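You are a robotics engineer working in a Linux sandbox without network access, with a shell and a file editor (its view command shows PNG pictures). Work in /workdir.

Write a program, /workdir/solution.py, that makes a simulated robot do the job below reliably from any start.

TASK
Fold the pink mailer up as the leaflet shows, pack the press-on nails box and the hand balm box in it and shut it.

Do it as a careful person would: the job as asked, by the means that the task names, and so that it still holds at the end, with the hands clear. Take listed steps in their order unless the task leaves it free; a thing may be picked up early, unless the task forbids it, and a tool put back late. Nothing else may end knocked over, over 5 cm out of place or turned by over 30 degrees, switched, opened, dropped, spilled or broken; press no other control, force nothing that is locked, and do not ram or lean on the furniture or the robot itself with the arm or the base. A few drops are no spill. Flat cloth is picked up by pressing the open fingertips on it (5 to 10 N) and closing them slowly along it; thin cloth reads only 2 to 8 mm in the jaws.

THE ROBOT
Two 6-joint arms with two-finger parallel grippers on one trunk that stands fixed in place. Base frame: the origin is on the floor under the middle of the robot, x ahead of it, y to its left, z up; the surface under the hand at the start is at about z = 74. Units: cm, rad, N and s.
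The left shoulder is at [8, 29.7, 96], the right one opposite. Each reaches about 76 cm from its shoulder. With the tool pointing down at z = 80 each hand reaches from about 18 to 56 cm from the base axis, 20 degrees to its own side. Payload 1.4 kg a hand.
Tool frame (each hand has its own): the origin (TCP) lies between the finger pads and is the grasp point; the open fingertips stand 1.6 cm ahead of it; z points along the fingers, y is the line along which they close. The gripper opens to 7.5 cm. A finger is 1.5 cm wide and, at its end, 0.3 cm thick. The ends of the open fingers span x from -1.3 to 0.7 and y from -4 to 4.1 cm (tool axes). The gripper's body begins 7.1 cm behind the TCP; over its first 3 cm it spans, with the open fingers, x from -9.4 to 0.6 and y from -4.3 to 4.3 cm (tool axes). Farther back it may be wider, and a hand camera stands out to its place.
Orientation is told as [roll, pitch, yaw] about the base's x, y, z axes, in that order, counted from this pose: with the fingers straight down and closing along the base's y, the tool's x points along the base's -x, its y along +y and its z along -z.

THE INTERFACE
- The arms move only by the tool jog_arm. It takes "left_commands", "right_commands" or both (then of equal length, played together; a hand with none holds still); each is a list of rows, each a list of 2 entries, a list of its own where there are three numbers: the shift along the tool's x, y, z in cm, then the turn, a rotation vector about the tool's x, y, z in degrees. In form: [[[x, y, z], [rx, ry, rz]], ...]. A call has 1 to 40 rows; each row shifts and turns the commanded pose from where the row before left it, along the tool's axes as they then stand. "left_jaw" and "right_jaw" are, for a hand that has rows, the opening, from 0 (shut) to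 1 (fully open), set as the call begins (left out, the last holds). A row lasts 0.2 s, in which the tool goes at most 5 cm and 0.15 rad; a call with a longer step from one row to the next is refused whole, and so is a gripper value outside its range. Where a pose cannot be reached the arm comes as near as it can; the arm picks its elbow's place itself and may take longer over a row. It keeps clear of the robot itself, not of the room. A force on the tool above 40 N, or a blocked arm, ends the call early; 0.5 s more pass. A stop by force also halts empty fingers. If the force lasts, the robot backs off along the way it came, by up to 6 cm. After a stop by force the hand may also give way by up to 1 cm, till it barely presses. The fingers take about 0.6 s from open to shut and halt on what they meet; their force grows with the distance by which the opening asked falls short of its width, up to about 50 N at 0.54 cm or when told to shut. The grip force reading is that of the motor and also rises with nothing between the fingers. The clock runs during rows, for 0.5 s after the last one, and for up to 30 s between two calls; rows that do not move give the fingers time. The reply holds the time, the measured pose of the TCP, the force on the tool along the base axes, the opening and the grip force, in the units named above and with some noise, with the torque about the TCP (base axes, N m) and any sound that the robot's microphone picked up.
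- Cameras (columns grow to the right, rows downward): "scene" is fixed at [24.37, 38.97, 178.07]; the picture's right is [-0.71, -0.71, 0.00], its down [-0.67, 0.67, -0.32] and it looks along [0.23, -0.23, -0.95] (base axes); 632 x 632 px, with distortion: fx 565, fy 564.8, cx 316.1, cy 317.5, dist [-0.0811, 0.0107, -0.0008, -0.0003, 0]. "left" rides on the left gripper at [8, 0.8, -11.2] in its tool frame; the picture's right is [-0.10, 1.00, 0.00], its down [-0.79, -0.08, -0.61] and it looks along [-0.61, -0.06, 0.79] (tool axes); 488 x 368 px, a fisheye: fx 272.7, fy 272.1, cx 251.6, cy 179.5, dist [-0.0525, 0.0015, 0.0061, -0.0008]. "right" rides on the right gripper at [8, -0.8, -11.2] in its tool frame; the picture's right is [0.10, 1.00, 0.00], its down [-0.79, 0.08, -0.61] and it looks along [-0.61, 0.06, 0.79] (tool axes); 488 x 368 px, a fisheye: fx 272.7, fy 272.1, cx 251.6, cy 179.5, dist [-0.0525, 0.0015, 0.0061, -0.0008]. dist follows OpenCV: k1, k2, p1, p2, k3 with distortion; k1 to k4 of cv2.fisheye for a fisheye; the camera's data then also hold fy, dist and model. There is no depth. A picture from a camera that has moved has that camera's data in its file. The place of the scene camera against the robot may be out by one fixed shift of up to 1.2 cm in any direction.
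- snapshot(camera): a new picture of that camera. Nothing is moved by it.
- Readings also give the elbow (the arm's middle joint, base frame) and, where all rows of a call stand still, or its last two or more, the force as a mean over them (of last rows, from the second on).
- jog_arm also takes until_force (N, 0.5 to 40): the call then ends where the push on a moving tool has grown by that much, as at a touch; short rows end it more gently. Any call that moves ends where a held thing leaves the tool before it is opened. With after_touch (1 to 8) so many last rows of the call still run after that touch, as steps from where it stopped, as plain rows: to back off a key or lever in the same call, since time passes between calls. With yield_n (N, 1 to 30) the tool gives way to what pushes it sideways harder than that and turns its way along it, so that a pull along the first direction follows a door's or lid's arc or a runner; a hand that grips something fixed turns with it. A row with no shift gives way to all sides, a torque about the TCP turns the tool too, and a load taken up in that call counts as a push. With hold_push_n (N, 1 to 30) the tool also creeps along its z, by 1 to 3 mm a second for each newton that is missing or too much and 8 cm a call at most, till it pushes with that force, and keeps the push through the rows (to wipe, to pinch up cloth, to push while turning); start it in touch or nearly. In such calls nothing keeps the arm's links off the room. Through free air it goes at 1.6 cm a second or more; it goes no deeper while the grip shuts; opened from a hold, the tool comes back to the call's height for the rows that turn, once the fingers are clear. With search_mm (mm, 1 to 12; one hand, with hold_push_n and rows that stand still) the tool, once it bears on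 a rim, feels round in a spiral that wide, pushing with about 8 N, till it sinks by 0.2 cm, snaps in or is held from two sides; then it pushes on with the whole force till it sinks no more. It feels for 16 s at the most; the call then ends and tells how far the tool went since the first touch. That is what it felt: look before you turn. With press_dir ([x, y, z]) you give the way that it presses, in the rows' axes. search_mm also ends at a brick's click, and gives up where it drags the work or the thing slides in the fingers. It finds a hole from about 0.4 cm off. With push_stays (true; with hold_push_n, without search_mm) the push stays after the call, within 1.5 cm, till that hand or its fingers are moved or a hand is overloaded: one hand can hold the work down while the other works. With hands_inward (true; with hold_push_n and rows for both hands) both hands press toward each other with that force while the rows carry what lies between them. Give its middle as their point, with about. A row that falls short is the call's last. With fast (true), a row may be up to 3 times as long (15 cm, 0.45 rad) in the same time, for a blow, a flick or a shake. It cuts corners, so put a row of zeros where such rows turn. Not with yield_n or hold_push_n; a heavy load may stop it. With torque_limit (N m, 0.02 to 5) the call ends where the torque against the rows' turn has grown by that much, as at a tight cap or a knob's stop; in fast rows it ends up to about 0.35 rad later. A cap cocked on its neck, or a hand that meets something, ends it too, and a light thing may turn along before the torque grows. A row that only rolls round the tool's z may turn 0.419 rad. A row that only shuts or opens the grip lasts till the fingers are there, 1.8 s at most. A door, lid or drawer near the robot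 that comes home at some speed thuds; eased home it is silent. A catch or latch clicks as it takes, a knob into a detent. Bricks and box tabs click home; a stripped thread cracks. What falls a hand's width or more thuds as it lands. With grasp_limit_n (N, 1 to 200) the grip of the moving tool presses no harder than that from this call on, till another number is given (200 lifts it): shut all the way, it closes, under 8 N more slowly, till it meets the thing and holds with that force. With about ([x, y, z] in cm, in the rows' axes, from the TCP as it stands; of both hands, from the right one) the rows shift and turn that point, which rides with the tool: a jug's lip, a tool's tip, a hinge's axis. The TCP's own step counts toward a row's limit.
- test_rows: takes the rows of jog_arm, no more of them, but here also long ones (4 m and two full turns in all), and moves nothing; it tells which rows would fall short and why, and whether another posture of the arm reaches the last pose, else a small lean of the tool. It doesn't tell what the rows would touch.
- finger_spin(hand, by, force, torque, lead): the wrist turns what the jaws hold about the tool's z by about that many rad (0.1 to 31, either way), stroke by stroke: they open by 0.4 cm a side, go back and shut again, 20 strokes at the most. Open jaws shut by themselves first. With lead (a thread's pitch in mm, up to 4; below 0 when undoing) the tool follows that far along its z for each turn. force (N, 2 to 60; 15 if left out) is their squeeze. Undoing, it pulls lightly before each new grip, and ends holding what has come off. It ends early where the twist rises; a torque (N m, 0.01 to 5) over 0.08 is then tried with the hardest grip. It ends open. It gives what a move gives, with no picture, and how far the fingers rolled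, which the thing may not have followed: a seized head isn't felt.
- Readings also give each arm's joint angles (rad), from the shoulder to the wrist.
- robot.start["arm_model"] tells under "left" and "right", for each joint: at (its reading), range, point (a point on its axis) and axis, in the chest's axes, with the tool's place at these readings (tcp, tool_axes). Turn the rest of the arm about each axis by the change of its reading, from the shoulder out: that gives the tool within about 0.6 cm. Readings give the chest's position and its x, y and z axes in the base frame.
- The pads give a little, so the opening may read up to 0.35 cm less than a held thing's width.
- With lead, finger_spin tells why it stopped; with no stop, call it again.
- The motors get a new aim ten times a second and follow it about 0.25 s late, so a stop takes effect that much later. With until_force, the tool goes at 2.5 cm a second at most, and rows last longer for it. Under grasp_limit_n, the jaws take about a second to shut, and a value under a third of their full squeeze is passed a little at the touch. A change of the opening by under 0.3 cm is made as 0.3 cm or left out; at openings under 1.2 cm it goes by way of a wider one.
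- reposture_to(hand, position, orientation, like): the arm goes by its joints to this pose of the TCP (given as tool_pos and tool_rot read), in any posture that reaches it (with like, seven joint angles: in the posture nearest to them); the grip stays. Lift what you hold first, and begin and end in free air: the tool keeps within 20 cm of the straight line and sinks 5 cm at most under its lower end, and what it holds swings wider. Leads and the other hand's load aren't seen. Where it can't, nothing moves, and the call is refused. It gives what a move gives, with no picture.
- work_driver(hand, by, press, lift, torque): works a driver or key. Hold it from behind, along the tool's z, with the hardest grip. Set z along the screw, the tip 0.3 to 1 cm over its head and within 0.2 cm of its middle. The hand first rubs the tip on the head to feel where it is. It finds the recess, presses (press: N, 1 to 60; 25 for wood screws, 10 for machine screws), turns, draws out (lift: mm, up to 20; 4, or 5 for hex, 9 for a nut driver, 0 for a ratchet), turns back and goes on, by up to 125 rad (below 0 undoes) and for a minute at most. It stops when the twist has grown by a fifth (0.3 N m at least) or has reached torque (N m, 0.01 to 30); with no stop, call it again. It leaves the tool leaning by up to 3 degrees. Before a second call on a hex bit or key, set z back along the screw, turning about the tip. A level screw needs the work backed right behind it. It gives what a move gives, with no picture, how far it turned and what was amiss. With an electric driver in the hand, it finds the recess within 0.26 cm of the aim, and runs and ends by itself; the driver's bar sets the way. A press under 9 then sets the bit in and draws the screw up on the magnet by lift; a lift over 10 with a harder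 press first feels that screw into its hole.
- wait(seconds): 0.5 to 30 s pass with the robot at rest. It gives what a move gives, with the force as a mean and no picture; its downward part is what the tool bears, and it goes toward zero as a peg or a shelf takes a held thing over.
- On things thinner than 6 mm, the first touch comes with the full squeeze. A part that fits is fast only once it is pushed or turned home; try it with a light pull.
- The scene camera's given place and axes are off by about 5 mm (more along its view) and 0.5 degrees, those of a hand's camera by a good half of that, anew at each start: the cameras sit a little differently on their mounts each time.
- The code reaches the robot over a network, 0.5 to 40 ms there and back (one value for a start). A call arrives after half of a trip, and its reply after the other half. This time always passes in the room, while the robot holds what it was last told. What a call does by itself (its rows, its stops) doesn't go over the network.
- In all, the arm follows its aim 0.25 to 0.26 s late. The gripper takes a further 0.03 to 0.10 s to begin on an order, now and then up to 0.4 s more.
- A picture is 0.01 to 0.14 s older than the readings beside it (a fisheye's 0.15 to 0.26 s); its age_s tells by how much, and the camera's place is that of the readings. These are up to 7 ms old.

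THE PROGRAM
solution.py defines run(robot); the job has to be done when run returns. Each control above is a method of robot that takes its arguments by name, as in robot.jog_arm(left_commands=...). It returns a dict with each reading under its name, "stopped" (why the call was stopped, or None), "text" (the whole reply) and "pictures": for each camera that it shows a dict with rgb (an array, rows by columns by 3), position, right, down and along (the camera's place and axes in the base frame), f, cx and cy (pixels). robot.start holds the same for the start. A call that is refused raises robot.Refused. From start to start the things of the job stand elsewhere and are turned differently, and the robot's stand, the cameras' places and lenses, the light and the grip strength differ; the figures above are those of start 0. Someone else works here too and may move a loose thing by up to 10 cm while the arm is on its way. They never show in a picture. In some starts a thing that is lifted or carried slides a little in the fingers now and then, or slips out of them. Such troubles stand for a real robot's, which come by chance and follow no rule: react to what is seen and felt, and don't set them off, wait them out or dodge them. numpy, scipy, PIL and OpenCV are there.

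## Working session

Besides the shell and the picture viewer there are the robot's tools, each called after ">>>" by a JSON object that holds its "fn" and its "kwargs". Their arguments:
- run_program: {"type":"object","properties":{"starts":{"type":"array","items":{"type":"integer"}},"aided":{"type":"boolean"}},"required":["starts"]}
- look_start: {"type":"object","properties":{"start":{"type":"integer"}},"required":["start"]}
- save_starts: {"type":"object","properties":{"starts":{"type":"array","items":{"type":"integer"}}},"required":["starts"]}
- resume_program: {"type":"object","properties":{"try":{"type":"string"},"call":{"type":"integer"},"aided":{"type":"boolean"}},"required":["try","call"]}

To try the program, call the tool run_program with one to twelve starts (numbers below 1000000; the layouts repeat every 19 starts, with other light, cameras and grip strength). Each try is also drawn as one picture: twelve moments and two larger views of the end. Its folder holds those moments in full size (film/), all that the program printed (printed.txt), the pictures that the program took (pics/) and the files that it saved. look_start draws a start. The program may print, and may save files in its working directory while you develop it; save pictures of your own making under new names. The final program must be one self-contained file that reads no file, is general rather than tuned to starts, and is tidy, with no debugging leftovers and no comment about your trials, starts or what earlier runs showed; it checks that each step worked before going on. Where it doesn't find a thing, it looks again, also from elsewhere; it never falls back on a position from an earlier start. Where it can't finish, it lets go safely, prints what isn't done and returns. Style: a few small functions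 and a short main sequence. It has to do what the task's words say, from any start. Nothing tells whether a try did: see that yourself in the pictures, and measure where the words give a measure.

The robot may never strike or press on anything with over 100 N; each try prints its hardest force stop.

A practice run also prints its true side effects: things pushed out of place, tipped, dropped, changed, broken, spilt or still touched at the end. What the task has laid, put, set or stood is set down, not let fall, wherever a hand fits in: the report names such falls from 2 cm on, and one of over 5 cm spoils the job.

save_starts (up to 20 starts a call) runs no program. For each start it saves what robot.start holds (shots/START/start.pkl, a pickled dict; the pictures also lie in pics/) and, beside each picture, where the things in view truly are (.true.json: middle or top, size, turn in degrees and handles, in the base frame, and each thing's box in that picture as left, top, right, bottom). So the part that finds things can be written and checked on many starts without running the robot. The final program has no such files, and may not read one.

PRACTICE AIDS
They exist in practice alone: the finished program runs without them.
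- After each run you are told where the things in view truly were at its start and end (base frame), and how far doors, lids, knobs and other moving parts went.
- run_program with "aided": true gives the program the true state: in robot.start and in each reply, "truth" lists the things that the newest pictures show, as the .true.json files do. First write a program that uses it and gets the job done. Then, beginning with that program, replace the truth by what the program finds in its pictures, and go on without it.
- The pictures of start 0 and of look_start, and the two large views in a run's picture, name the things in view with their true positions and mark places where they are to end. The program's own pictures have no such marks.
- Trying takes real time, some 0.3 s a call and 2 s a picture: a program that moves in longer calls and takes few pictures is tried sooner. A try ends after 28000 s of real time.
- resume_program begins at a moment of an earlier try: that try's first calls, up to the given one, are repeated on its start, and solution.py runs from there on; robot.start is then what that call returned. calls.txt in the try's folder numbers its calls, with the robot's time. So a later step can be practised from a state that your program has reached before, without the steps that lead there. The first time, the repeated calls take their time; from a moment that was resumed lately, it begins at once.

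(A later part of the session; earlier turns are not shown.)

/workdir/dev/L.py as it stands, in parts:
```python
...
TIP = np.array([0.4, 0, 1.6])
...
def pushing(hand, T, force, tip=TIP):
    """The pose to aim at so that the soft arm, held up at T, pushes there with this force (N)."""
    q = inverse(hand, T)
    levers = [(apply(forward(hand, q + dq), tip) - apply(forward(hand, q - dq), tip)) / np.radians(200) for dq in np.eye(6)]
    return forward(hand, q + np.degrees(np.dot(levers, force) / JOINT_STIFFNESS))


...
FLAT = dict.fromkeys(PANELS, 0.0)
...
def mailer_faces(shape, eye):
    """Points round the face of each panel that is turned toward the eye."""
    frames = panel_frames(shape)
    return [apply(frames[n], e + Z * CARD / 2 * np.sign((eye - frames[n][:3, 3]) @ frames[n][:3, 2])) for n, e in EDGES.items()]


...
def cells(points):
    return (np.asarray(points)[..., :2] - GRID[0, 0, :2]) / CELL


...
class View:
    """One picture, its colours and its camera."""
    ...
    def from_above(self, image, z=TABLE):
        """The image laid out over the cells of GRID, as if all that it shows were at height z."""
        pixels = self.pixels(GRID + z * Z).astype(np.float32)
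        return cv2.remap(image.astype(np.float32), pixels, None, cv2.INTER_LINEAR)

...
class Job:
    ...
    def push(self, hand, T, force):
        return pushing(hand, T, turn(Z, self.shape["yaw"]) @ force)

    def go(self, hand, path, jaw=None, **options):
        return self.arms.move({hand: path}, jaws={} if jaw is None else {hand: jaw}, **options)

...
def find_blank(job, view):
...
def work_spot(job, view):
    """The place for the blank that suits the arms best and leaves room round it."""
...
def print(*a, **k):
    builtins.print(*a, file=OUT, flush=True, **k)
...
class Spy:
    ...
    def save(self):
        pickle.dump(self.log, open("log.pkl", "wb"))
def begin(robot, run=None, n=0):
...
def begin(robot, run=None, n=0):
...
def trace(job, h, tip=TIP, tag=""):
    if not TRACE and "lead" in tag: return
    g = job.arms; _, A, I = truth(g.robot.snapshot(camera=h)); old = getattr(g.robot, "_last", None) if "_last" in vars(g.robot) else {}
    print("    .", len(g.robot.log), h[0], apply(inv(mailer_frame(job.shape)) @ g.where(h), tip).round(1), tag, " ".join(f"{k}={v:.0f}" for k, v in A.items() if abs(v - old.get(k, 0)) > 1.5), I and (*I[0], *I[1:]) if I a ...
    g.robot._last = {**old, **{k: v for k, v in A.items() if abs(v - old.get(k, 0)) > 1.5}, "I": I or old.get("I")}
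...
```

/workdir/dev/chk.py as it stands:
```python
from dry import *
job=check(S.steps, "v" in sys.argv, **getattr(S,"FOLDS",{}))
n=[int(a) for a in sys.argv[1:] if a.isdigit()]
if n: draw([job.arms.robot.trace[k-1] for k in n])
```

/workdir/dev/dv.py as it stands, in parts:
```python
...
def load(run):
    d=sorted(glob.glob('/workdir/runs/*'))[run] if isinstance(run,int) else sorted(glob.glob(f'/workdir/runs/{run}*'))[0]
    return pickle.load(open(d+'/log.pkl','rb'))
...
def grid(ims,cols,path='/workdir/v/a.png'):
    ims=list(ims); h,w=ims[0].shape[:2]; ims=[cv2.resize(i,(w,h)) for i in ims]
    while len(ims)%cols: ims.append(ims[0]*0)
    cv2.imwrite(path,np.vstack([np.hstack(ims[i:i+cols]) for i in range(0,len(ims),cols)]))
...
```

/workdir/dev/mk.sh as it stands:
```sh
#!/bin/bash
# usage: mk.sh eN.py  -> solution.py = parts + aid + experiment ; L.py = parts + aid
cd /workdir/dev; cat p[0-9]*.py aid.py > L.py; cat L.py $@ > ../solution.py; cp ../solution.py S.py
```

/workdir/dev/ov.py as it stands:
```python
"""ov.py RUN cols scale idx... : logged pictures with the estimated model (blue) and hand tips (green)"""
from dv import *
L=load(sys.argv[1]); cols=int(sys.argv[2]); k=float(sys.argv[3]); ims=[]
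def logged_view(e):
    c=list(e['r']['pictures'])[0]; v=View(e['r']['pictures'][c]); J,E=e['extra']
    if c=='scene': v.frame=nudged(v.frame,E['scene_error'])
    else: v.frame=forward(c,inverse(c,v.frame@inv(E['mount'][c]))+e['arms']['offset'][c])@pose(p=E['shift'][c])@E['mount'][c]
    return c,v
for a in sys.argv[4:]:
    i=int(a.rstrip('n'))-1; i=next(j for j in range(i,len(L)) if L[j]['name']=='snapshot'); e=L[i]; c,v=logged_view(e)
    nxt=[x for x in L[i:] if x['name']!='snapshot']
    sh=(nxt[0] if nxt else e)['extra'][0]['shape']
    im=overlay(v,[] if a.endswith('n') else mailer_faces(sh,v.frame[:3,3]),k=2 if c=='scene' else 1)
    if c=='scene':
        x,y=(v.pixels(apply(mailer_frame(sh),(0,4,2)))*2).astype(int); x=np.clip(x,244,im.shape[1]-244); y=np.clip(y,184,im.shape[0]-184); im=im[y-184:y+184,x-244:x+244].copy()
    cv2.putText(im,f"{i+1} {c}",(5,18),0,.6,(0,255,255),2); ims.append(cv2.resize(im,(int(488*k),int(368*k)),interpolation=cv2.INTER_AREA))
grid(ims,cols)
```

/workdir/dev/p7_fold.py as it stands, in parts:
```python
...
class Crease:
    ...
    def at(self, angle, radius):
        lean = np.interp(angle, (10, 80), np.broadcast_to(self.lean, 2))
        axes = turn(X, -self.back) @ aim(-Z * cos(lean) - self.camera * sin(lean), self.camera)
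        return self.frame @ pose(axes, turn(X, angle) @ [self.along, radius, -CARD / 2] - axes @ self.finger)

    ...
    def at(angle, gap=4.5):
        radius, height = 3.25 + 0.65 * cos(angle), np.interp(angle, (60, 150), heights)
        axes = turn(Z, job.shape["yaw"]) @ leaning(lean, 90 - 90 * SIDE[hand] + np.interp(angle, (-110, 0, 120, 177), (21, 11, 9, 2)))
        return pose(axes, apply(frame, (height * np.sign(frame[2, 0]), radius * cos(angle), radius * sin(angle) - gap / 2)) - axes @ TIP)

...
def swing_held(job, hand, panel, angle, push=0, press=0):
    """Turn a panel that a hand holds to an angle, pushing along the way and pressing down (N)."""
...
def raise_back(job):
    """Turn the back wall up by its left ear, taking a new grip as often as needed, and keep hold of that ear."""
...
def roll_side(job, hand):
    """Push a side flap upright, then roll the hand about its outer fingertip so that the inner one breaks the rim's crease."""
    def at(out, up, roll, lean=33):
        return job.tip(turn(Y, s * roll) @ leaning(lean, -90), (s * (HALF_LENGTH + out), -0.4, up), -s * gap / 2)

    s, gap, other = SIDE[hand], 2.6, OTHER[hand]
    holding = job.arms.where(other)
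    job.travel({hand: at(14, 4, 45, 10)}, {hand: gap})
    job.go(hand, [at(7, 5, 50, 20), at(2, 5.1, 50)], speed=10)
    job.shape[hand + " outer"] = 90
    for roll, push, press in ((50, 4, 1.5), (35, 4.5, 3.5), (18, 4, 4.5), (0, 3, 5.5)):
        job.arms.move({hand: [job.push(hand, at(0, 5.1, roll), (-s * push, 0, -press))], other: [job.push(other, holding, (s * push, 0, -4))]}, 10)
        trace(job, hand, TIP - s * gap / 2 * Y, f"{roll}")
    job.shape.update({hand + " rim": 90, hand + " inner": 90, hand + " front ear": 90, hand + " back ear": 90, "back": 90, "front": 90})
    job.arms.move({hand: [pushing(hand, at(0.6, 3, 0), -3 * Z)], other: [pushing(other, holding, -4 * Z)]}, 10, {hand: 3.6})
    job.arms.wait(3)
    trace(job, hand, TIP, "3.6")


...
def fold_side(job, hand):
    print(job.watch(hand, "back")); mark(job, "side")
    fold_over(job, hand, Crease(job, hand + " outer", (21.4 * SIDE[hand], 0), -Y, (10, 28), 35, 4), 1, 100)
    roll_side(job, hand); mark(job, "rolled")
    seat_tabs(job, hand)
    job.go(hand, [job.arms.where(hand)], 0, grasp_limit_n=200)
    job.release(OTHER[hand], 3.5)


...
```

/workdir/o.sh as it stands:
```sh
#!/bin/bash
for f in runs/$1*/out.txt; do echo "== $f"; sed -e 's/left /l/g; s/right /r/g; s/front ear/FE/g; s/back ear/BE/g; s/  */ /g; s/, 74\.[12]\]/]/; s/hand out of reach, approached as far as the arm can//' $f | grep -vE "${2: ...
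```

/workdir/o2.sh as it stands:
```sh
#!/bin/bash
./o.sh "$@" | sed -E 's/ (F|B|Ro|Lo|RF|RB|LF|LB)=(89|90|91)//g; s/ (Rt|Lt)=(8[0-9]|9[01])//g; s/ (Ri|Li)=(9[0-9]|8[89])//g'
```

```bash
cd /workdir; for s in 7 1 4 10 12 17; do echo "=== $s"; ./o2.sh 057_start$s/ '^[01]\.[0-9]*$' 170 2>/dev/null | head -0; sed -e 's/left /l/g; s/right /r/g; s/  */ /g' runs/057_start$s/out.txt | awk '/ side \|/{n++} n==1' | head -9 | cut -c1-170 | grep -v rolled; done
```

```text
=== 7
@@ 273 t=320.9 side | est 36.9 9.4 -78.9 LB=98 B=87 | true ([36.6, 9.3, 74.1], -79.0, 0) F=90 B=88 Rt=1 Lt=2 Ri=17 Li=12 LF=100 RB=100 LB=88
 . 288 r [ 9.3 -0.9 5. ] 50 LB=89 Rt=24 Ri=33 Ro=91 RF=102 LF=100 RB=102 B=88 (36.4, 9.4, 74.1, -80.0, 0)
 . 290 r [ 8.8 -0.7 5.4] 35 Rt=39 Ri=37 
 . 292 r [ 8.8 -0.7 5.2] 18 Rt=63 
 . 294 r [ 8.8 -0.7 4.9] 0 Rt=85 Ri=41 RF=100 RB=100 
 . 297 r [ 7.9 -0.5 2.9] 3.6 Ri=46 Rt=98 Ro=89 RF=91 RB=90 F=90 
 . 300 r [ 8.1 -1.4 2.2] full 53.5 0.84 Ri=110 Rt=70 (36.3, 9.7, 74.1, -81.0, 0)
 . 304 r [ 8. -1.4 3.4] off 0.6 1.79 Rt=75 Ri=90 RF=89 (36.2, 9.6, 74.2, -81.0, 1)
=== 1
@@ 251 t=299.4 side | est 37.3 8.7 -91.1 B=90 | true ([38.8, 9.1, 74.1], -90.0, 0) F=86 B=90 Rt=1 Lt=2 Ri=11 Li=12 LF=98 RB=100 LB=92 lid=-1
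 . 266 r [ 9.6 -0.9 4.6] 50 LB=105 Rt=7 Ro=91 RB=105 Ri=13 Rw=-2 LF=98 RF=100 Lt=2 B=92 (37.6, 10.3, 74.2, -104.0, 0)
 . 268 r [10.4 -0.3 4.6] 35 Rt=4 Ro=85 RB=100 Rw=-6 (38.1, 10.5, 74.2, -101.0, 0)
 . 270 r [ 9.8 -0.3 5.2] 18 Ro=91 RB=108 Rw=-4 (38.3, 10.8, 74.1, -101.0, 0)
 . 272 r [10.8 1. 5.5] 0 LB=102 Rt=5 Ri=16 Ro=87 RB=101 Rw=-2 (39.0, 10.7, 74.2, -97.0, 0)
 . 275 r [10.1 0.3 3.1] 3.6 Ro=91 Rt=9 Ri=18 Rw=-4 (39.3, 10.9, 74.1, -95.0, 0)
 . 278 r [10.9 -2.5 1.2] full 39.7 0.0 Rt=5 Ri=14 Li=12 (39.1, 10.8, 74.1, -96.0, 0)
 . 282 r [11.6 -3.1 2.2] off 0.1 1.8 Ro=80 Ri=15 
=== 4
@@ 291 t=340.6 side | est 34.3 10.7 -84.7 LB=98 B=87 | true ([35.9, 10.8, 74.1], -85.0, 0) F=84 B=88 Ri=13 Li=9 LF=100 RB=100 LB=89
 . 306 r [ 9.4 -0.6 5.2] 50 LB=101 Rt=11 RB=106 Ri=20 Ro=91 LF=100 RF=100 B=88 (33.8, 11.7, 74.2, -97.0, 1)
 . 308 r [ 9.4 -0.3 5.6] 35 Rt=23 Ri=26 RB=115 Rw=-4 (34.0, 11.8, 74.1, -96.0, 0)
 . 310 r [8.8 0. 5.7] 18 Rt=61 RB=101 Ri=28 Rw=1 (34.2, 11.8, 74.2, -95.0, 0)
 . 312 r [9.8 1.5 6.2] 0 LB=96 Rt=81 Ro=73 RF=87 Li=9 (35.1, 12.3, 74.1, -88.0, 0)
 . 315 r [8.8 2.1 6.1] 3.6 Rt=84 Ri=24 (35.3, 12.6, 74.1, -86.0, 0)
 . 318 r [7.3 2.2 6.1] full 44.6 0.0 Rt=91 Ri=12 Ro=78 RF=92 (35.3, 12.5, 74.1, -86.0, 0)
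 . 322 r [8.1 3.1 8.4] off 0.0 1.79 LB=94 Ri=14 Rt=56 Ro=69 RF=94 (35.4, 12.5, 74.1, -85.0, 0)
=== 10
@@ 256 t=299.9 side | est 36.1 21.5 -85.0 LB=98 B=87 | true ([35.9, 21.7, 74.2], -85.0, 0) F=90 B=91 Rt=2 Ri=15 Li=12 LF=100 RB=100 LB=90 lid=-1
 . 271 r [ 9.6 -0.9 4.6] 50 LB=101 Rt=7 RB=100 Ro=91 Ri=16 LF=100 Rw=-3 RF=100 B=91 (34.0, 22.6, 74.2, -97.0, 0)
 . 273 r [ 9.9 -0.6 4.7] 35 Rt=5 Rw=-5 Li=12 (34.4, 23.0, 74.2, -94.0, 0)
 . 275 r [10.1 -0.9 5.3] 18 RB=103 Rw=-3 RF=103 (34.3, 23.0, 74.1, -94.0, 0)
 . 277 r [10.5 -0.5 5. ] 0 Rt=7 (34.5, 23.1, 74.1, -93.0, 0)
 . 280 r [10.5 -0.5 3.3] 3.6 LB=100 Rt=9 RB=106 RF=106 
 . 283 r [11.9 -2.6 1.3] full 42.8 0.0 Ro=78 Rt=6 RF=100 RB=100 Ri=20 (34.7, 23.2, 74.1, -91.0, 0)
 . 287 r [12.3 -2.7 2.2] off 0.0 1.78 
=== 12
@@ 255 t=299.5 side | est 37.0 13.3 -83.9 LB=98 B=87 | true ([36.9, 13.7, 74.1], -83.0, 0) F=90 B=88 Rt=2 Ri=9 Li=15 LF=100 RB=100 LB=89 lid=-2
 . 270 r [ 9.3 -0.8 4.7] 50 LB=103 Rt=8 RB=102 Ro=91 Ri=11 Rw=-3 LF=100 RF=101 B=88 (35.0, 15.0, 74.2, -96.0, 0)
 . 272 r [10.2 -0.4 4.6] 35 Rt=5 Ro=84 (35.5, 15.2, 74.2, -94.0, 0)
!! call 273 stopped in row 3 (rhand): the force on the tool passed its limit at 40 N (the readings are from after the stop); the commanded pose is now the measured one []
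 . 274 r [ 9.6 -0.2 4.9] 18 Ro=89 (35.5, 15.8, 74.2, -94.0, 0)
 . 276 r [ 9.9 -0.8 4.7] 0 Rt=7 (35.5, 15.6, 74.1, -93.0, 0)
 . 279 r [ 9.9 -0.8 3. ] 3.6 RB=103 Rt=10 Ri=14 RF=103 
 . 282 r [10.9 -2.6 1.2] full 43.7 0.0 LB=100 Ro=79 Rt=7 RB=100 RF=100 Ri=16 Li=15 (35.8, 15.7, 74.1, -91.0, 0)
=== 17
@@ 257 t=300.6 side | est 36.0 11.1 -79.7 LB=98 B=87 | true ([35.5, 10.7, 74.2], -80.0, 0) F=90 B=91 Ri=9 Li=10 LF=-32 RB=100 LB=88 lid=-1
 . 272 r [ 9.6 -0.9 4.7] 50 LB=102 Rt=9 RB=101 Ri=13 Ro=91 Rw=-3 RF=100 LF=-32 Li=10 (33.4, 11.7, 74.2, -93.0, 0)
 . 274 r [ 9.9 -0.3 5. ] 35 RB=105 Rw=-6 RF=104 lid=-3 (33.8, 12.0, 74.1, -91.0, 0)
 . 276 r [10. -0.2 5.8] 18 Rt=13 Rw=-2 RB=112 RF=112 (33.8, 12.2, 74.1, -91.0, 0)
 . 278 r [10.6 1.6 6.4] 0 LB=99 Rt=5 Ri=15 RB=101 Ro=88 RF=100 B=91 (34.5, 12.7, 74.1, -86.0, 0)
 . 281 r [10.1 0.4 3. ] 3.6 Ro=91 Rt=10 Ri=17 (34.6, 12.9, 74.1, -85.0, 0)
 . 284 r [10.9 -2.4 1.1] full 40.5 0.0 Ro=86 Rt=4 Ri=13 (34.4, 12.7, 74.1, -87.0, 0)
 . 288 r [11.2 -2.4 2.4] off 0.1 1.8 Ro=83 
```

```bash
cd /workdir && cat > o3.sh <<'EOF'
#!/bin/bash
# o3.sh RUN_startS [grep -E pattern] [width]
for d in runs/$1; do echo "== $d"; sed -e 's/left /l/g; s/right /r/g; s/front ear/FE/g; s/back ear/BE/g; s/  */ /g; s/, 74\.[12]\]/]/; s/hand out of reach, approached as far as the arm can//; s/; the commanded pose is now the measured one//; s/ (the readings are from after the stop)//' $d/out.txt | grep -E "${2:-.}" | cut -c1-${3:-200}; done
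EOF
chmod +x o3.sh; ./o3.sh 057_start1 '^@@|^\(|!!'; ./o3.sh 057_start17 '^@@|^\(|!!|##'; cd dev; python3 ov.py 057_start10 3 0.9 255 256 271n 273n 277n 280n
```

```text
== runs/057_start1
(36, 10, -86) True
@@ 6 t=11.7 drag | est 34.7 14.5 -115.0 | true ([35.3, 14.5], -116.0, 0) 
(36, 10, -86) True
@@ 9 t=18.4 drag | est 35.3 12.9 -105.1 | true ([35.8, 12.6], -105.0, 0) 
(36, 10, -86) True
@@ 12 t=24.9 drag | est 35.7 10.8 -92.2 | true ([36.1, 10.5], -92.0, 0) 
(36, 10, -86) True
@@ 15 t=31.2 drag | est 36.3 10.2 -87.9 | true ([36.6, 9.9], -89.0, 0) 
@@ 25 t=38.5 cal | est 34.9 9.7 -89.1 | true ([36.6, 9.9], -89.0, 0) 
!! call 72 stopped in row 12 (lhand): the held thing lthe tool []
@@ 96 t=122.1 lifted | est 35.1 9.7 -88.3 F=12 | true ([36.7, 9.8], -88.0, 0) F=28 Lt=2 Ri=11 Li=12 RB=20 LB=20
@@ 121 t=149.8 front | est 35.3 9.6 -88.8 | true ([37.0, 9.7], -88.0, 0) F=85 Rt=1 Lt=2 Ri=11 Li=12 RF=-14 LF=-14 RB=20 LB=20
@@ 150 t=179.1 ear | est 35.4 9.5 -88.8 | true ([37.0, 9.7], -89.0, 0) F=86 Rt=1 Lt=2 Ri=11 Li=12 RF=-14 LF=100 RB=20 LB=20
@@ 178 t=208.3 ear | est 36.5 9.1 -88.2 | true ([38.2, 9.3], -88.0, 0) F=86 Rt=1 Lt=2 Ri=11 Li=12 RF=100 LF=98 RB=20 LB=20
@@ 200 t=235.7 BE | est 36.6 9.1 -88.1 | true ([38.2, 9.3], -88.0, 0) F=86 Rt=1 Lt=2 Ri=11 Li=12 RF=100 LF=98 RB=20 LB=100
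@@ 222 t=262.4 BE | est 36.5 9.2 -88.2 | true ([38.2, 9.3], -88.0, 0) F=86 Rt=1 Lt=2 Ri=11 Li=12 RF=100 LF=98 RB=101 LB=100
@@ 245 t=294.0 raised | est 36.9 8.8 -89.9 LB=98 B=87 | true ([38.4, 9.3], -89.0, 0) F=86 B=88 Rt=1 Lt=2 Ri=11 Li=12 LF=98 RB=100 LB=90 lid=-1
@@ 247 t=297.8 held | est 36.9 8.8 -89.9 B=88 | true ([38.8, 9.1], -90.0, 0) F=86 B=90 Rt=1 Lt=2 Ri=11 Li=12 LF=98 RB=100 LB=92 lid=-1
@@ 251 t=299.4 side | est 37.3 8.7 -91.1 B=90 | true ([38.8, 9.1], -90.0, 0) F=86 B=90 Rt=1 Lt=2 Ri=11 Li=12 LF=98 RB=100 LB=92 lid=-1
@@ 275 t=328.5 rolled | est 37.3 8.7 -91.1 Rt=90 RB=90 RF=90 Ri=90 B=90 | true ([39.3, 10.9], -95.0, 0) B=92 Ro=91 Rt=9 Lt=2 Ri=18 RF=100 LF=98 RB=102 LB=100 Rw=-4
== runs/057_start17
(36, 10, -86) True
@@ 6 t=12.1 drag | est 36.6 9.0 -76.8 | true ([36.5, 8.8], -77.0, 0) 
(36, 10, -86) True
@@ 9 t=18.8 drag | est 36.1 9.6 -81.7 | true ([36.0, 9.4], -82.0, 0) 
@@ 19 t=26.1 cal | est 36.6 9.9 -81.0 | true ([36.0, 9.4], -82.0, 0) 
@@ 104 t=125.4 lifted | est 36.5 11.0 -81.0 LB=12 | true ([35.8, 10.5], -82.0, 0) F=18 Lt=1 Ri=9 Li=10 RB=20 LB=20
@@ 127 t=151.7 front | est 36.5 11.2 -81.7 LB=12 | true ([36.0, 10.6], -82.0, 0) F=92 Lt=1 Ri=9 Li=10 RF=-41 LF=-41 RB=20 LB=20
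!! call 134 None [('l', "row 1 (row 1: the arm would meet the robot's body; short by 0.4 cm and 0.0 rad)")]
## 144 t=168.1 round ([35.7, 10.5], -83.0, 0) F=89 Lt=1 Ri=9 Li=10 RF=-41 LF=-32 RB=20 LB=20
## 147 t=173.2 in 0.26 ([35.7, 10.5], -82.0, 0) F=90 Lt=1 Ri=9 Li=10 RF=-41 LF=-32 RB=20 LB=20
@@ 156 t=180.7 ear | est 36.3 11.2 -81.5 LB=12 | true ([35.8, 10.6], -82.0, 0) F=90 Lt=1 Ri=9 Li=10 RF=-41 LF=-32 RB=20 LB=20
## 172 t=196.6 round ([35.6, 10.6], -82.0, 0) F=90 Lt=1 Ri=9 Li=10 RF=148 LF=-32 RB=20 LB=20
## 175 t=201.8 in 0.64 ([35.7, 10.7], -81.0, 0) F=90 Lt=1 Ri=9 Li=10 RF=172 LF=-32 RB=20 LB=20
@@ 184 t=209.7 ear | est 36.1 11.1 -81.3 LB=12 | true ([35.6, 10.6], -82.0, 0) F=90 Lt=1 Ri=9 Li=10 RF=100 LF=-32 RB=20 LB=20
@@ 206 t=236.7 BE | est 36.1 11.1 -81.2 | true ([35.6, 10.6], -82.0, 0) F=90 Lt=1 Ri=9 Li=10 RF=100 LF=-32 RB=20 LB=101
@@ 228 t=263.5 BE | est 36.1 11.1 -81.3 | true ([35.6, 10.6], -82.0, 0) F=90 Ri=9 Li=10 RF=100 LF=-32 RB=101 LB=101
## 237 t=277.1 back 65 ([35.4, 10.7], -81.0, 0) F=90 B=65 Li=10 RF=100 LF=-32 RB=100 LB=89
## 240 t=283.4 back 31 ([35.4, 10.7], -80.0, 0) F=90 B=31 Li=10 RF=100 RB=100 LB=90
## 246 t=291.1 back 87 ([35.4, 10.7], -81.0, 0) F=90 B=87 Li=10 RF=100 LF=-32 RB=100 LB=88
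@@ 251 t=295.3 raised | est 36.0 10.9 -79.9 LB=98 B=84 | true ([35.5, 10.6], -80.0, 0) F=90 B=87 Ri=9 Li=10 RF=100 LF=-32 RB=100 LB=88 lid=-1
## 253 t=298.9 back 88 ([35.5, 10.7], -80.0, 0) F=90 B=91 Ri=9 Li=10 LF=-32 RB=100 LB=88 lid=-1
@@ 253 t=298.9 held | est 36.0 10.9 -79.9 LB=98 B=88 | true ([35.5, 10.7], -80.0, 0) F=90 B=91 Ri=9 Li=10 LF=-32 RB=100 LB=88 lid=-1
@@ 257 t=300.6 side | est 36.0 11.1 -79.7 LB=98 B=87 | true ([35.5, 10.7], -80.0, 0) F=90 B=91 Ri=9 Li=10 LF=-32 RB=100 LB=88 lid=-1
@@ 281 t=329.4 rolled | est 36.0 11.1 -79.7 Rt=90 RB=90 RF=90 Ri=90 B=90 | true ([34.6, 12.9], -85.0, 0) B=91 Ro=91 Rt=10 Ri=17 Li=10 RF=100 LF=-32 RB=100 LB=98 Rw=-2
!! call 304 stopped in row 4 (rhand): the force on the tool passed its limit at 53 N []
```

View /workdir/v/a.png

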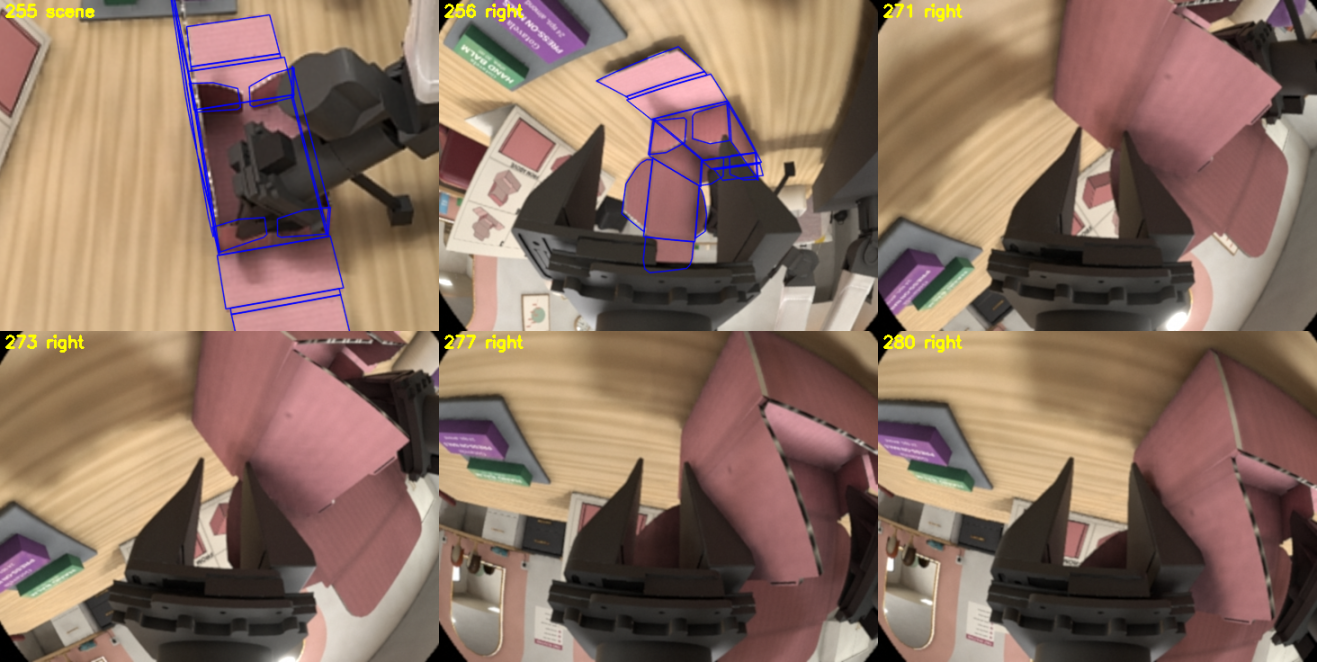

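```bash
cd /workdir/dev; python3 - <<'EOF'
s=open('p7_fold.py').read()
s=s.replace('''    job.go(hand, [at(7, 5, 50, 20), at(2, 5.1, 50)], speed=10)
''','''    trace(job, hand, TIP - s * gap / 2 * Y, "before")
    job.go(hand, [at(7, 5, 50, 20), at(2, 5.1, 50)], speed=10)
    trace(job, hand, TIP - s * gap / 2 * Y, "near")
''')
s=s.replace("(-s * push, 0, -press))], other: [job.push(other, holding, (s * push, 0, -4))]}","(-s * push, 1.5, -press))], other: [job.push(other, holding, (s * push, 0, -12))]}")
s=s.replace("other: [pushing(other, holding, -4 * Z)]}","other: [pushing(other, holding, -9 * Z)]}")
s=s.replace("35, 4), 1, 100)","35, 4), 1, 88)")
open('p7_fold.py','w').write(s)
EOF
cat > e7.py <<'EOF'


TRACE = True
FOLDS = dict(front=90, left_front_ear=100, right_front_ear=100, left_back_ear=100, right_back_ear=100, left_inner=12, right_inner=12)
def steps(job):
    raise_back(job)
    more(job)
def more(job):
    swing_held(job, "left", "back", 90, press=12)
    fold_side(job, "right")


def run(robot):
    job = begin(robot, "057_start10", 256)
    try:
        more(job)
    except Trouble as e:
        print("TROUBLE", e)
    finally:
        job.arms.robot.save()
EOF
./mk.sh e7.py; python3 chk.py
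```

```text
#54 raise_back:18>swing_held:4(1) L>lid:body=0.1a10 L>tuck:body=-0.1a10
#111 more:1>swing_held:4(1) plate=-1.6d
#160 fold_side:3>roll_side:13(1) R>right inner:fing=2.8d0 plate=-0.5d
#171 fold_side:3>roll_side:16(1) plate=0.7d
#174 fold_side:4>seat_tabs:7(1) R>right rim:fing=0.3d1
#175 more:2>fold_side:5(1) R>right rim:fing=0.3d0
time 69
```

```bash
cd /workdir/dev && python3 chk.py 100 111 160 >/dev/null
```

```text
(no output)
```

View /workdir/v/a.png

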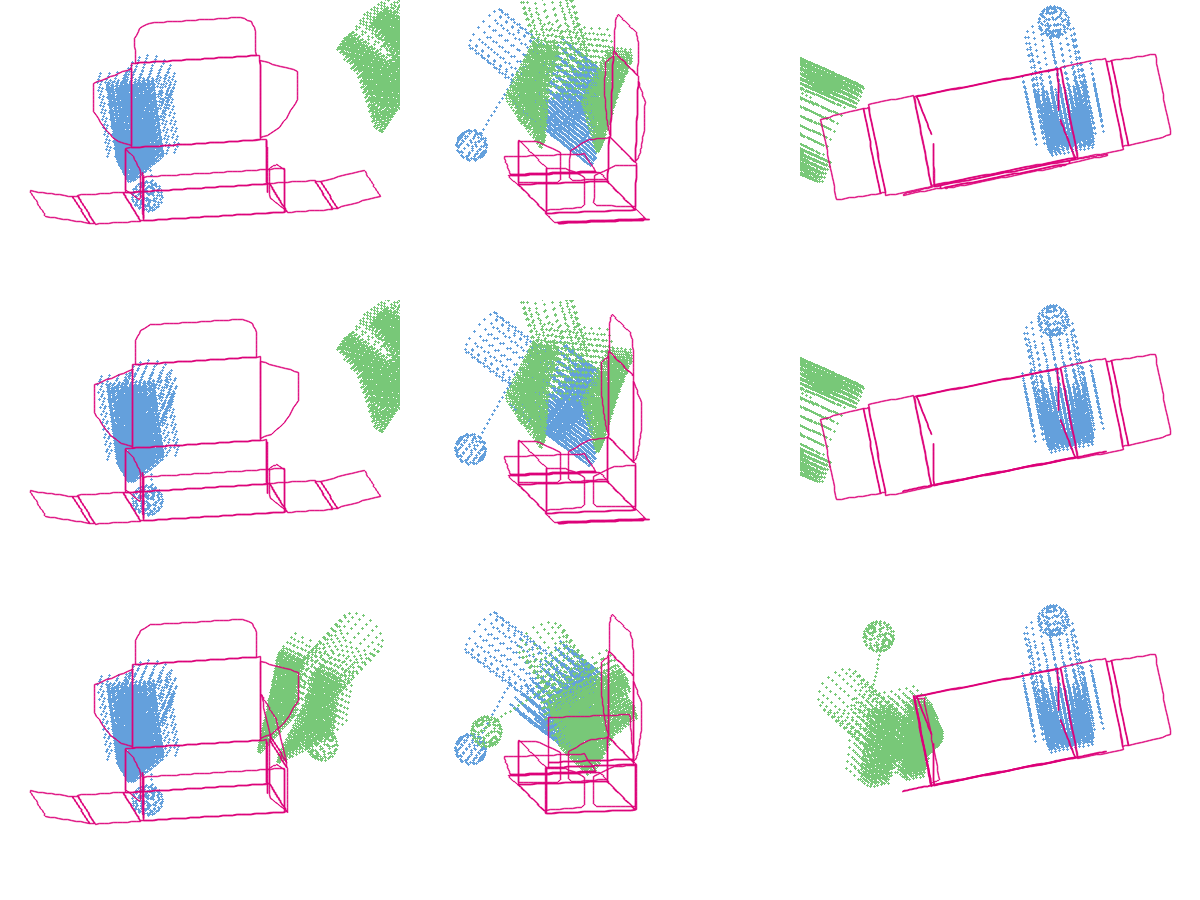

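```bash
cd /workdir/dev && cat dv.py | head -30; cat > t8.py <<'EOF'
from dv import *
import json
for k in range(19):
    st=pickle.load(open(f'/workdir/shots/{k}/start.pkl','rb'))
    class J: pass
    job=J(); v=View(st['pictures']['scene']); find_blank(job,v); s=work_spot(job,v)
    T={}
    for c in ('scene','left','right'):
        import glob
        for f in glob.glob(f'/workdir/shots/{k}/pics/*{c}.true.json'):
            d=json.load(open(f)); d=d if isinstance(d,list) else d.get('things',d)
            for t in d: T[t['name']]=t
    b=T.get('order board'); tub=T.get('wash tub')
    print(k,s,'board',b and (b['centre'][:2],b['yaw']),'tub',tub and tub['centre'][1],[ (n,t['centre'][:2]) for n,t in T.items() if 'leaf' in n])
EOF
python3 t8.py
```

```text
import robot_dev
from L import *
import glob, time, json
def load(run):
    d=sorted(glob.glob('/workdir/runs/*'))[run] if isinstance(run,int) else sorted(glob.glob(f'/workdir/runs/{run}*'))[0]
    return pickle.load(open(d+'/log.pkl','rb'))
NAME={"F":"front","B":"back","lid":"lid","T":"tuck"}
for c,s in (("L","left"),("R","right")):
    NAME.update({c+"o":s+" outer",c+"t":s+" rim",c+"i":s+" inner",c+"F":s+" front ear",c+"B":s+" back ear",c+"w":s+" wing"})
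LONG={"pink mailer "+k:NAME[v] for k,v in SHORT.items()}
def true_shape(things_lists, shape=None):
    sh=dict(shape or FLAT); piv={}; c=None
    for T in things_lists:
        for t in T or []:
            if t['name']=='pink mailer': c=t; sh.update(x=t['centre'][0],y=t['centre'][1],yaw=t['yaw'])
            elif 'now' in t: sh[LONG[t['name']]]=t['now']; piv[LONG[t['name']]]=t
    if 'x' not in sh: return sh
    use=[n for n in piv if 'ear' not in n and 'wing' not in n]
    def res(p):
        f=panel_frames(dict(sh,x=p[0],y=p[1],yaw=p[2]))
        return np.concatenate([f[n][:2,3]-piv[n]['pivot'][:2] for n in use]+[[p[0]-sh['x'],p[1]-sh['y'],(p[2]-sh['yaw'])*0.1]])
    p=least_squares(res,[sh['x'],sh['y'],sh['yaw']]).x
    return dict(sh,x=p[0],y=p[1],yaw=p[2])
def overlay(view,faces,frame=None,col=(255,0,0),im=None,k=1):
    if im is None: im=cv2.resize(view.picture['rgb'][:,:,::-1],None,fx=k,fy=k,interpolation=cv2.INTER_CUBIC)
    for f in faces: cv2.polylines(im,[np.round(((view.pixels(f,frame)+.5)*k-.5)*8).astype(np.int32)],True,col,1,cv2.LINE_AA,3)
    return im
def grid(ims,cols,path='/workdir/v/a.png'):
    ims=list(ims); h,w=ims[0].shape[:2]; ims=[cv2.resize(i,(w,h)) for i in ims]
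    while len(ims)%cols: ims.append(ims[0]*0)
0 (36, 10, -86) board None tub None []
1 (36, 10, -78) board None tub None []
2 (36, 10, -86) board None tub None []
3 (36, 10, -86) board None tub None []
4 (37, 29, -74) board None tub None []
5 (36, 10, -86) board None tub None []
6 (35, 9, -82) board None tub None []
7 (36, 10, -86) board None tub None []
8 (36, 10, -86) board None tub None []
9 (35, 11, -94) board None tub None []
10 (36, 10, -86) board None tub None []
11 (36, 10, -86) board None tub None []
12 (36, 13, -86) board None tub None []
13 (36, 10, -86) board None tub None []
14 (36, 10, -86) board None tub None []
15 (36, 10, -86) board ([36.2, -20.9], 86.0) tub None []
16 (36, 23, -78) board None tub None []
17 (36, 18, -82) board None tub None []
18 (36, 10, -86) board None tub None []
```

```bash
cd /workdir; for s in 4 7 10 12; do ./o3.sh 057_start$s '^\(|cal|lifted|front |!!| in ' 150 | uniq; done; cd dev; cat > t8.py <<'EOF'
from dv import *
ims=[]
for k in range(19):
    st=pickle.load(open(f'/workdir/shots/{k}/start.pkl','rb'))
    v=View(st['pictures']['scene']); im=v.from_above(st['pictures']['scene']['rgb'][:,:,::-1]).astype(np.uint8).copy()
    for f in mailer_faces(dict(FLAT,x=36.5,y=12,yaw=-87),200*Z): cv2.polylines(im,[np.round(cells(f)).astype(np.int32)],True,(255,0,0),1)
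    im=np.ascontiguousarray(im[110:320,40:250].transpose(1,0,2)[::-1,::-1]); cv2.putText(im,str(k),(3,14),0,.5,(0,0,255),2); ims.append(cv2.resize(im,(252,252)))
grid(ims,5)
EOF
python3 t8.py
```

```text
== runs/057_start4
(36, 10, -86) True
@@ 22 t=33.0 cal | est 34.0 10.5 -87.1 | true ([35.6, 10.4], -87.0, 0) 
 28 r rinner pressed out [ 6.07 -0.16] in [-1.42 -0.01] F [ 3. -13.] w 7.49 0.1 [0.1] [35.6, 10.4]
 30 r rinner rolled out [3.67 3.83] in [-0.59 0.45] F [ 2. -14.] w 5.44 4.3 [38.9] [35.7, 10.3]
 38 l rBE pressed out [ 5.57 -0.23] in [-1.91 0.02] F [ 2. -11.] w 7.49 0.1 [0.0] [35.7, 10.5]
 40 l rBE rolled out [2.21 2.1 ] in [-0.49 0.06] F [ 1. -11.] w 3.38 0.1 [11.5] [35.6, 10.9]
 53 l rBE pressed out [ 5.56 -0.24] in [-1.87 0.01] F [ 2. -12.] w 7.44 0.2 [14.4] [35.6, 10.9]
 55 l rBE rolled out [3.06 3.04] in [-0.62 0.13] F [ 1. -12.] w 4.7 11.4 [57.1] [35.6, 11.1]
 63 l linner pressed out [ 6.05 -0.06] in [-1.44 0.11] F [ 2. -12.] w 7.49 0.1 [0.0] [35.6, 11.2]
 65 l linner rolled out [2.42 2.86] in [-1.11 0.27] F [ 4. -15.] w 4.38 0.1 [-0.4] [35.6, 11.3]
 78 l linner pressed out [ 5.95 -0.07] in [-1.54 0.1 ] F [ 3. -12.] w 7.49 0.1 [-0.4] [35.6, 11.4]
 80 l linner rolled out [3.43 3.53] in [-0.7 0.28] F [ 3. -14.] w 5.26 0.0 [9.2] [35.7, 11.3]
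 88 l lBE pressed out [ 5.69 -0.18] in [-1.77 -0. ] F [ 2. -11.] w 7.46 0.1 [0.1] [35.7, 11.2]
 90 l lBE rolled out [3.11 3.25] in [-0.63 0.22] F [ 2. -14.] w 4.82 11.4 [40.7] [35.6, 10.9]
 98 l front pressed out [6.29 0. ] in [-1.2 0.2] F [ 3. -13.] w 7.49 0.1 [0.0] [35.6, 10.7]
 100 l front rolled out [2.28 2.65] in [-1.04 0.23] F [ 4. -15.] w 4.11 0.0 [4.1] [35.5, 10.6]
 113 l front pressed out [6.35 0.05] in [-1.12 0.19] F [ 2. -14.] w 7.47 0.1 [4.1] [35.4, 10.6]
 115 l front rolled out [2.29 2.17] in [-0.29 0.23] F [ 3. -15.] w 3.22 0.0 [17.1] [35.6, 10.6]
 128 l front pressed out [6.45 0.02] in [-1.03 0.18] F [ 2. -12.] w 7.49 0.0 [16.3] [35.6, 10.6]
 130 l front rolled out [3.82 3.51] in [-0.28 0.28] F [ 1. -14.] w 5.22 10.9 [57.3] [35.5, 10.6]
@@ 137 t=164.2 lifted | est 34.0 10.7 -86.6 RB=12 F=12 | true ([35.5, 10.6], -87.0, 0) F=25 Ri=13 Li=9 RB=27 LB=15
@@ 162 t=191.7 front | est 34.3 10.9 -88.1 RB=12 | true ([35.8, 10.8], -88.0, 0) F=84 Ri=13 Li=9 RF=-10 LF=-10 RB=27 LB=15
## 181 t=212.8 in 0.58 ([35.7, 10.8], -88.0, 0) F=90 Ri=13 Li=9 RF=-10 LF=172 RB=27 LB=15
## 209 t=241.2 in 0.59 ([35.9, 11.0], -86.0, 0) F=90 Ri=13 Li=9 RF=172 LF=100 RB=27 LB=15
!! call 351 None [('r', "row 4 (row 4: the arm would meet the robot's body; short by 2.0 cm and 0.052 rad)")]
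!! call 365 None [('r', "row 4 (row 4: the arm would meet the robot's body; short by 0.6 cm and 0.017 rad)")]
Traceback (most recent call last):
 File "solution.py", line 1228, in run
 File "solution.py", line 1221, in steps
 File "solution.py", line 900, in fold_sides
 File "solution.py", line 893, in fold_side
 File "solution.py", line 851, in seat_tabs
== runs/057_start7
(36, 10, -86) True
@@ 19 t=25.6 cal | est 37.1 9.6 -81.8 | true ([36.9, 9.4], -82.0, 0) 
 25 r rinner pressed out [ 6.32 -0.07] in [-1.18 0.05] F [ 2. -12.] w 7.5 0.1 [0.1] [36.9, 9.4]
 27 r rinner rolled out [3.03 3.14] in [-0.5 0.42] F [ 2. -13.] w 4.45 0.0 [6.9] [36.9, 9.4]
 40 r rinner pressed out [ 6.17 -0.06] in [-1.32 0.06] F [ 2. -13.] w 7.5 0.1 [6.9] [36.9, 9.4]
 42 r rinner rolled out [3.65 3.82] in [-0.59 0.47] F [ 1. -13.] w 5.4 4.9 [44.4] [36.9, 9.3]
 50 l rBE pressed out [ 5.33 -0.07] in [-2.11 0.2 ] F [ 2. -12.] w 7.45 0.0 [0.0] [36.9, 9.3]
 52 l rBE rolled out [3.1 3.37] in [-0.94 0.18] F [ 2. -13.] w 5.15 2.1 [42.8] [36.8, 9.6]
 60 l linner pressed out [ 6.03 -0.05] in [-1.47 0.1 ] F [ 3. -13.] w 7.5 0.0 [0.0] [36.8, 9.8]
 62 l linner rolled out [3.63 3.74] in [-0.66 0.32] F [ 3. -15.] w 5.49 5.5 [36.7] [36.8, 9.8]
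 70 l lBE pressed out [ 5.71 -0.1 ] in [-1.78 0.04] F [ 2. -13.] w 7.5 0.1 [0.0] [36.8, 9.8]
!! call 71 stopped in row 12 (lhand): the held thing lthe tool []
!! call 72 stopped in row 1 (lhand): the held thing lthe tool []
 74 l lBE rolled out [0.02 0.33] in [0.02 0.33] F [ 2. -11.] w 0.0 28.7 [0.0] [36.8, 9.7]
 87 l lBE pressed out [ 5.73 -0.1 ] in [-1.77 0.04] F [ 2. -13.] w 7.5 0.0 [9.3] [36.7, 9.4]
 89 l lBE rolled out [3.27 3.38] in [-0.46 0.37] F [ 1. -14.] w 4.79 5.4 [51.4] [36.7, 9.1]
 97 l front pressed out [6.28 0.01] in [-1.17 0.24] F [ 3. -13.] w 7.45 0.0 [0.0] [36.7, 9.0]
 99 l front rolled out [2.71 3.03] in [-0.97 0.28] F [ 3. -15.] w 4.59 0.0 [8.0] [36.6, 9.0]
 112 l front pressed out [6.23 0.09] in [-1.25 0.26] F [ 3. -15.] w 7.48 0.1 [8.0] [36.6, 9.0]
 114 l front rolled out [3.67 3.65] in [-0.56 0.33] F [ 2. -14.] w 5.38 12.5 [45.5] [37.0, 9.0]
@@ 121 t=144.4 lifted | est 37.3 9.2 -81.4 LB=12 | true ([37.0, 9.0], -82.0, 0) F=19 Rt=1 Lt=1 Ri=17 Li=12 RB=15 LB=25
@@ 144 t=170.9 front | est 37.3 9.3 -81.8 LB=12 | true ([37.0, 9.0], -82.0, 0) F=91 Rt=1 Lt=1 Ri=17 Li=12 RF=-38 LF=-38 RB=15 LB=25
## 163 t=192.7 in 0.59 ([36.9, 9.0], -82.0, 0) F=90 Rt=1 Lt=1 Ri=17 Li=12 RF=-38 LF=172 RB=15 LB=25
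## 191 t=221.5 in 0.62 ([36.9, 9.3], -80.0, 0) F=90 Rt=1 Lt=1 Ri=17 Li=12 RF=172 LF=100 RB=15 LB=25
 SOUND at call 320 heard: click, click
 SOUND at call 369 heard: click, click
## 459 t=515.1 in 0.45 ([34.0, 14.8], -92.0, 1) F=90 B=90 Ro=90 Lo=90 Rt=81 Lt=81 Ri=98 Li=98 LF=90 RB=90 lid=1 Lw=172
## 486 t=545.5 in 0.31 ([34.4, 15.3], -90.0, 0) F=89 B=90 Ro=90 Lo=90 Rt=81 Lt=81 Ri=98 Li=98 LF=90 lid=1 Lw=100 Rw=172
== runs/057_start10
(35, 23, -90) True
@@ 19 t=25.9 cal | est 36.0 23.4 -89.6 | true ([35.8, 23.4], -89.0, 0) 
 25 l rinner pressed out [5.95 0.19] in [-1.51 0.37] F [ 3. -15.] w 7.46 0.0 [0.1] [35.8, 23.4]
 27 l rinner rolled out [3.69 3.87] in [-0.67 0.36] F [ 4. -14.] w 5.6 12.3 [41.3] [35.9, 23.3]
 35 l rBE pressed out [5.33 0.08] in [-2.15 0.26] F [ 3. -14.] w 7.49 0.0 [0.0] [35.9, 22.9]
 37 l rBE rolled out [1.59 2.7 ] in [-1.63 0.28] F [ 7. -16.] w 4.03 0.1 [0.1] [36.0, 22.4]
 50 l rBE pressed out [5.63 0.07] in [-1.86 0.27] F [ 2. -13.] w 7.49 0.1 [0.1] [36.0, 22.0]
 52 l rBE rolled out [3.1 3.48] in [-0.74 0.33] F [ 3. -15.] w 4.97 4.1 [42.4] [35.9, 22.0]
 60 l linner pressed out [5.94 0.01] in [-1.55 0.2 ] F [ 2. -12.] w 7.49 0.1 [0.0] [35.9, 22.1]
 62 l linner rolled out [3.62 3.72] in [-0.8 0.22] F [ 4. -14.] w 5.63 5.1 [36.4] [35.9, 22.1]
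 70 l lBE pressed out [ 5.52 -0.04] in [-1.96 0.19] F [ 3. -12.] w 7.49 0.2 [0.1] [35.9, 22.2]
 72 l lBE rolled out [3.03 3.37] in [-0.85 0.27] F [ 3. -14.] w 4.97 3.0 [42.1] [35.9, 21.7]
 80 l front pressed out [6.46 0.02] in [-1. 0.13] F [ 2. -16.] w 7.46 0.0 [0.0] [35.8, 21.5]
 82 l front rolled out [2.37 2.86] in [-1.06 0.33] F [ 5. -18.] w 4.27 0.1 [6.3] [35.7, 21.5]
 95 l front pressed out [6.47 0.03] in [-0.99 0.15] F [ 2. -15.] w 7.46 0.1 [6.3] [35.6, 21.5]
 97 l front rolled out [3.71 3.76] in [-0.5 0.38] F [ 4. -18.] w 5.39 14.7 [42.2] [36.0, 21.5]
@@ 104 t=122.7 lifted | est 36.2 21.6 -88.1 | true ([36.0, 21.5], -88.0, 0) F=17 Lo=1 Rt=1 Ri=15 Li=12 RB=14 LB=16
@@ 127 t=148.8 front | est 36.2 21.6 -88.2 | true ([36.0, 21.5], -88.0, 0) F=91 Rt=1 Ri=15 Li=12 RF=-39 LF=-39 RB=14 LB=16
## 146 t=169.9 in 0.59 ([36.1, 21.5], -88.0, 0) F=90 Rt=1 Ri=15 Li=12 RF=-39 LF=172 RB=14 LB=16
## 174 t=199.5 in 0.59 ([36.1, 21.7], -86.0, 0) F=90 Rt=1 Ri=15 Li=12 RF=172 LF=100 RB=14 LB=16
Traceback (most recent call last):
 File "solution.py", line 1228, in run
 File "solution.py", line 1221, in steps
 File "solution.py", line 900, in fold_sides
 File "solution.py", line 893, in fold_side
 File "solution.py", line 851, in seat_tabs
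== runs/057_start12
(36, 12, -86) True
@@ 16 t=19.5 cal | est 36.4 13.1 -86.0 | true ([36.6, 13.1], -85.0, 0) 
 22 r rinner pressed out [ 6.23 -0.15] in [-1.26 0.04] F [ 2. -11.] w 7.49 0.1 [0.1] [36.6, 13.1]
 24 r rinner rolled out [3.71 3.78] in [-0.78 0.29] F [ 1. -13.] w 5.69 6.8 [31.2] [36.6, 13.1]
 32 l rBE pressed out [5.54 0.23] in [-1.92 0.47] F [ 3. -13.] w 7.46 0.0 [0.0] [36.6, 13.1]
 34 l rBE rolled out [3.12 3.48] in [-0.63 0.45] F [ 1. -13.] w 4.82 11.0 [41.6] [36.5, 13.3]
 42 l linner pressed out [6.19 0.05] in [-1.3 0.2] F [ 2. -11.] w 7.49 0.0 [0.0] [36.6, 13.6]
 44 l linner rolled out [1.87 2.69] in [-1.23 0.43] F [ 6. -17.] w 3.84 0.1 [0.6] [36.6, 13.8]
 57 l linner pressed out [5.97 0.05] in [-1.53 0.2 ] F [ 3. -14.] w 7.5 0.1 [0.6] [36.6, 13.8]
 59 l linner rolled out [3.79 3.87] in [-0.44 0.44] F [ 2. -14.] w 5.45 4.4 [40.4] [36.6, 13.9]
 67 l lBE pressed out [5.72 0.06] in [-1.73 0.24] F [ 2. -12.] w 7.45 0.1 [0.0] [36.6, 13.8]
 69 l lBE rolled out [3.28 3.68] in [-0.63 0.47] F [ 2. -15.] w 5.06 3.6 [43.1] [36.5, 13.7]
 77 l front pressed out [6.15 0.1 ] in [-1.31 0.27] F [ 3. -17.] w 7.46 0.1 [0.0] [36.5, 13.5]
 79 l front rolled out [1.76 2.64] in [-1.13 0.54] F [ 5. -18.] w 3.58 0.0 [11.1] [36.4, 13.5]
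 92 l front pressed out [6.26 0.06] in [-1.2 0.25] F [ 3. -16.] w 7.46 0.0 [11.1] [36.4, 13.5]
 94 l front rolled out [3.77 3.92] in [-0.39 0.56] F [ 3. -17.] w 5.35 10.4 [51.9] [36.5, 13.5]
@@ 101 t=119.7 lifted | est 36.4 13.4 -85.5 F=12 | true ([36.6, 13.5], -85.0, 0) F=23 Rt=2 Ri=10 Li=15 RB=15 LB=14
@@ 126 t=148.1 front | est 36.5 13.5 -85.8 | true ([36.6, 13.5], -85.0, 0) F=91 Rt=2 Ri=10 Li=15 RF=-38 LF=-38 RB=15 LB=14
## 145 t=169.6 in 0.59 ([36.7, 13.5], -85.0, 0) F=90 Rt=2 Ri=10 Li=15 RF=-38 LF=172 RB=15 LB=14
## 173 t=198.7 in 0.61 ([37.0, 13.8], -83.0, 0) F=90 Rt=2 Ri=10 Li=15 RF=172 LF=100 RB=15 LB=14
!! call 273 stopped in row 3 (rhand): the force on the tool passed its limit at 40 N []
Traceback (most recent call last):
 File "solution.py", line 1228, in run
 File "solution.py", line 1221, in steps
 File "solution.py", line 900, in fold_sides
 File "solution.py", line 893, in fold_side
 File "solution.py", line 851, in seat_tabs
```

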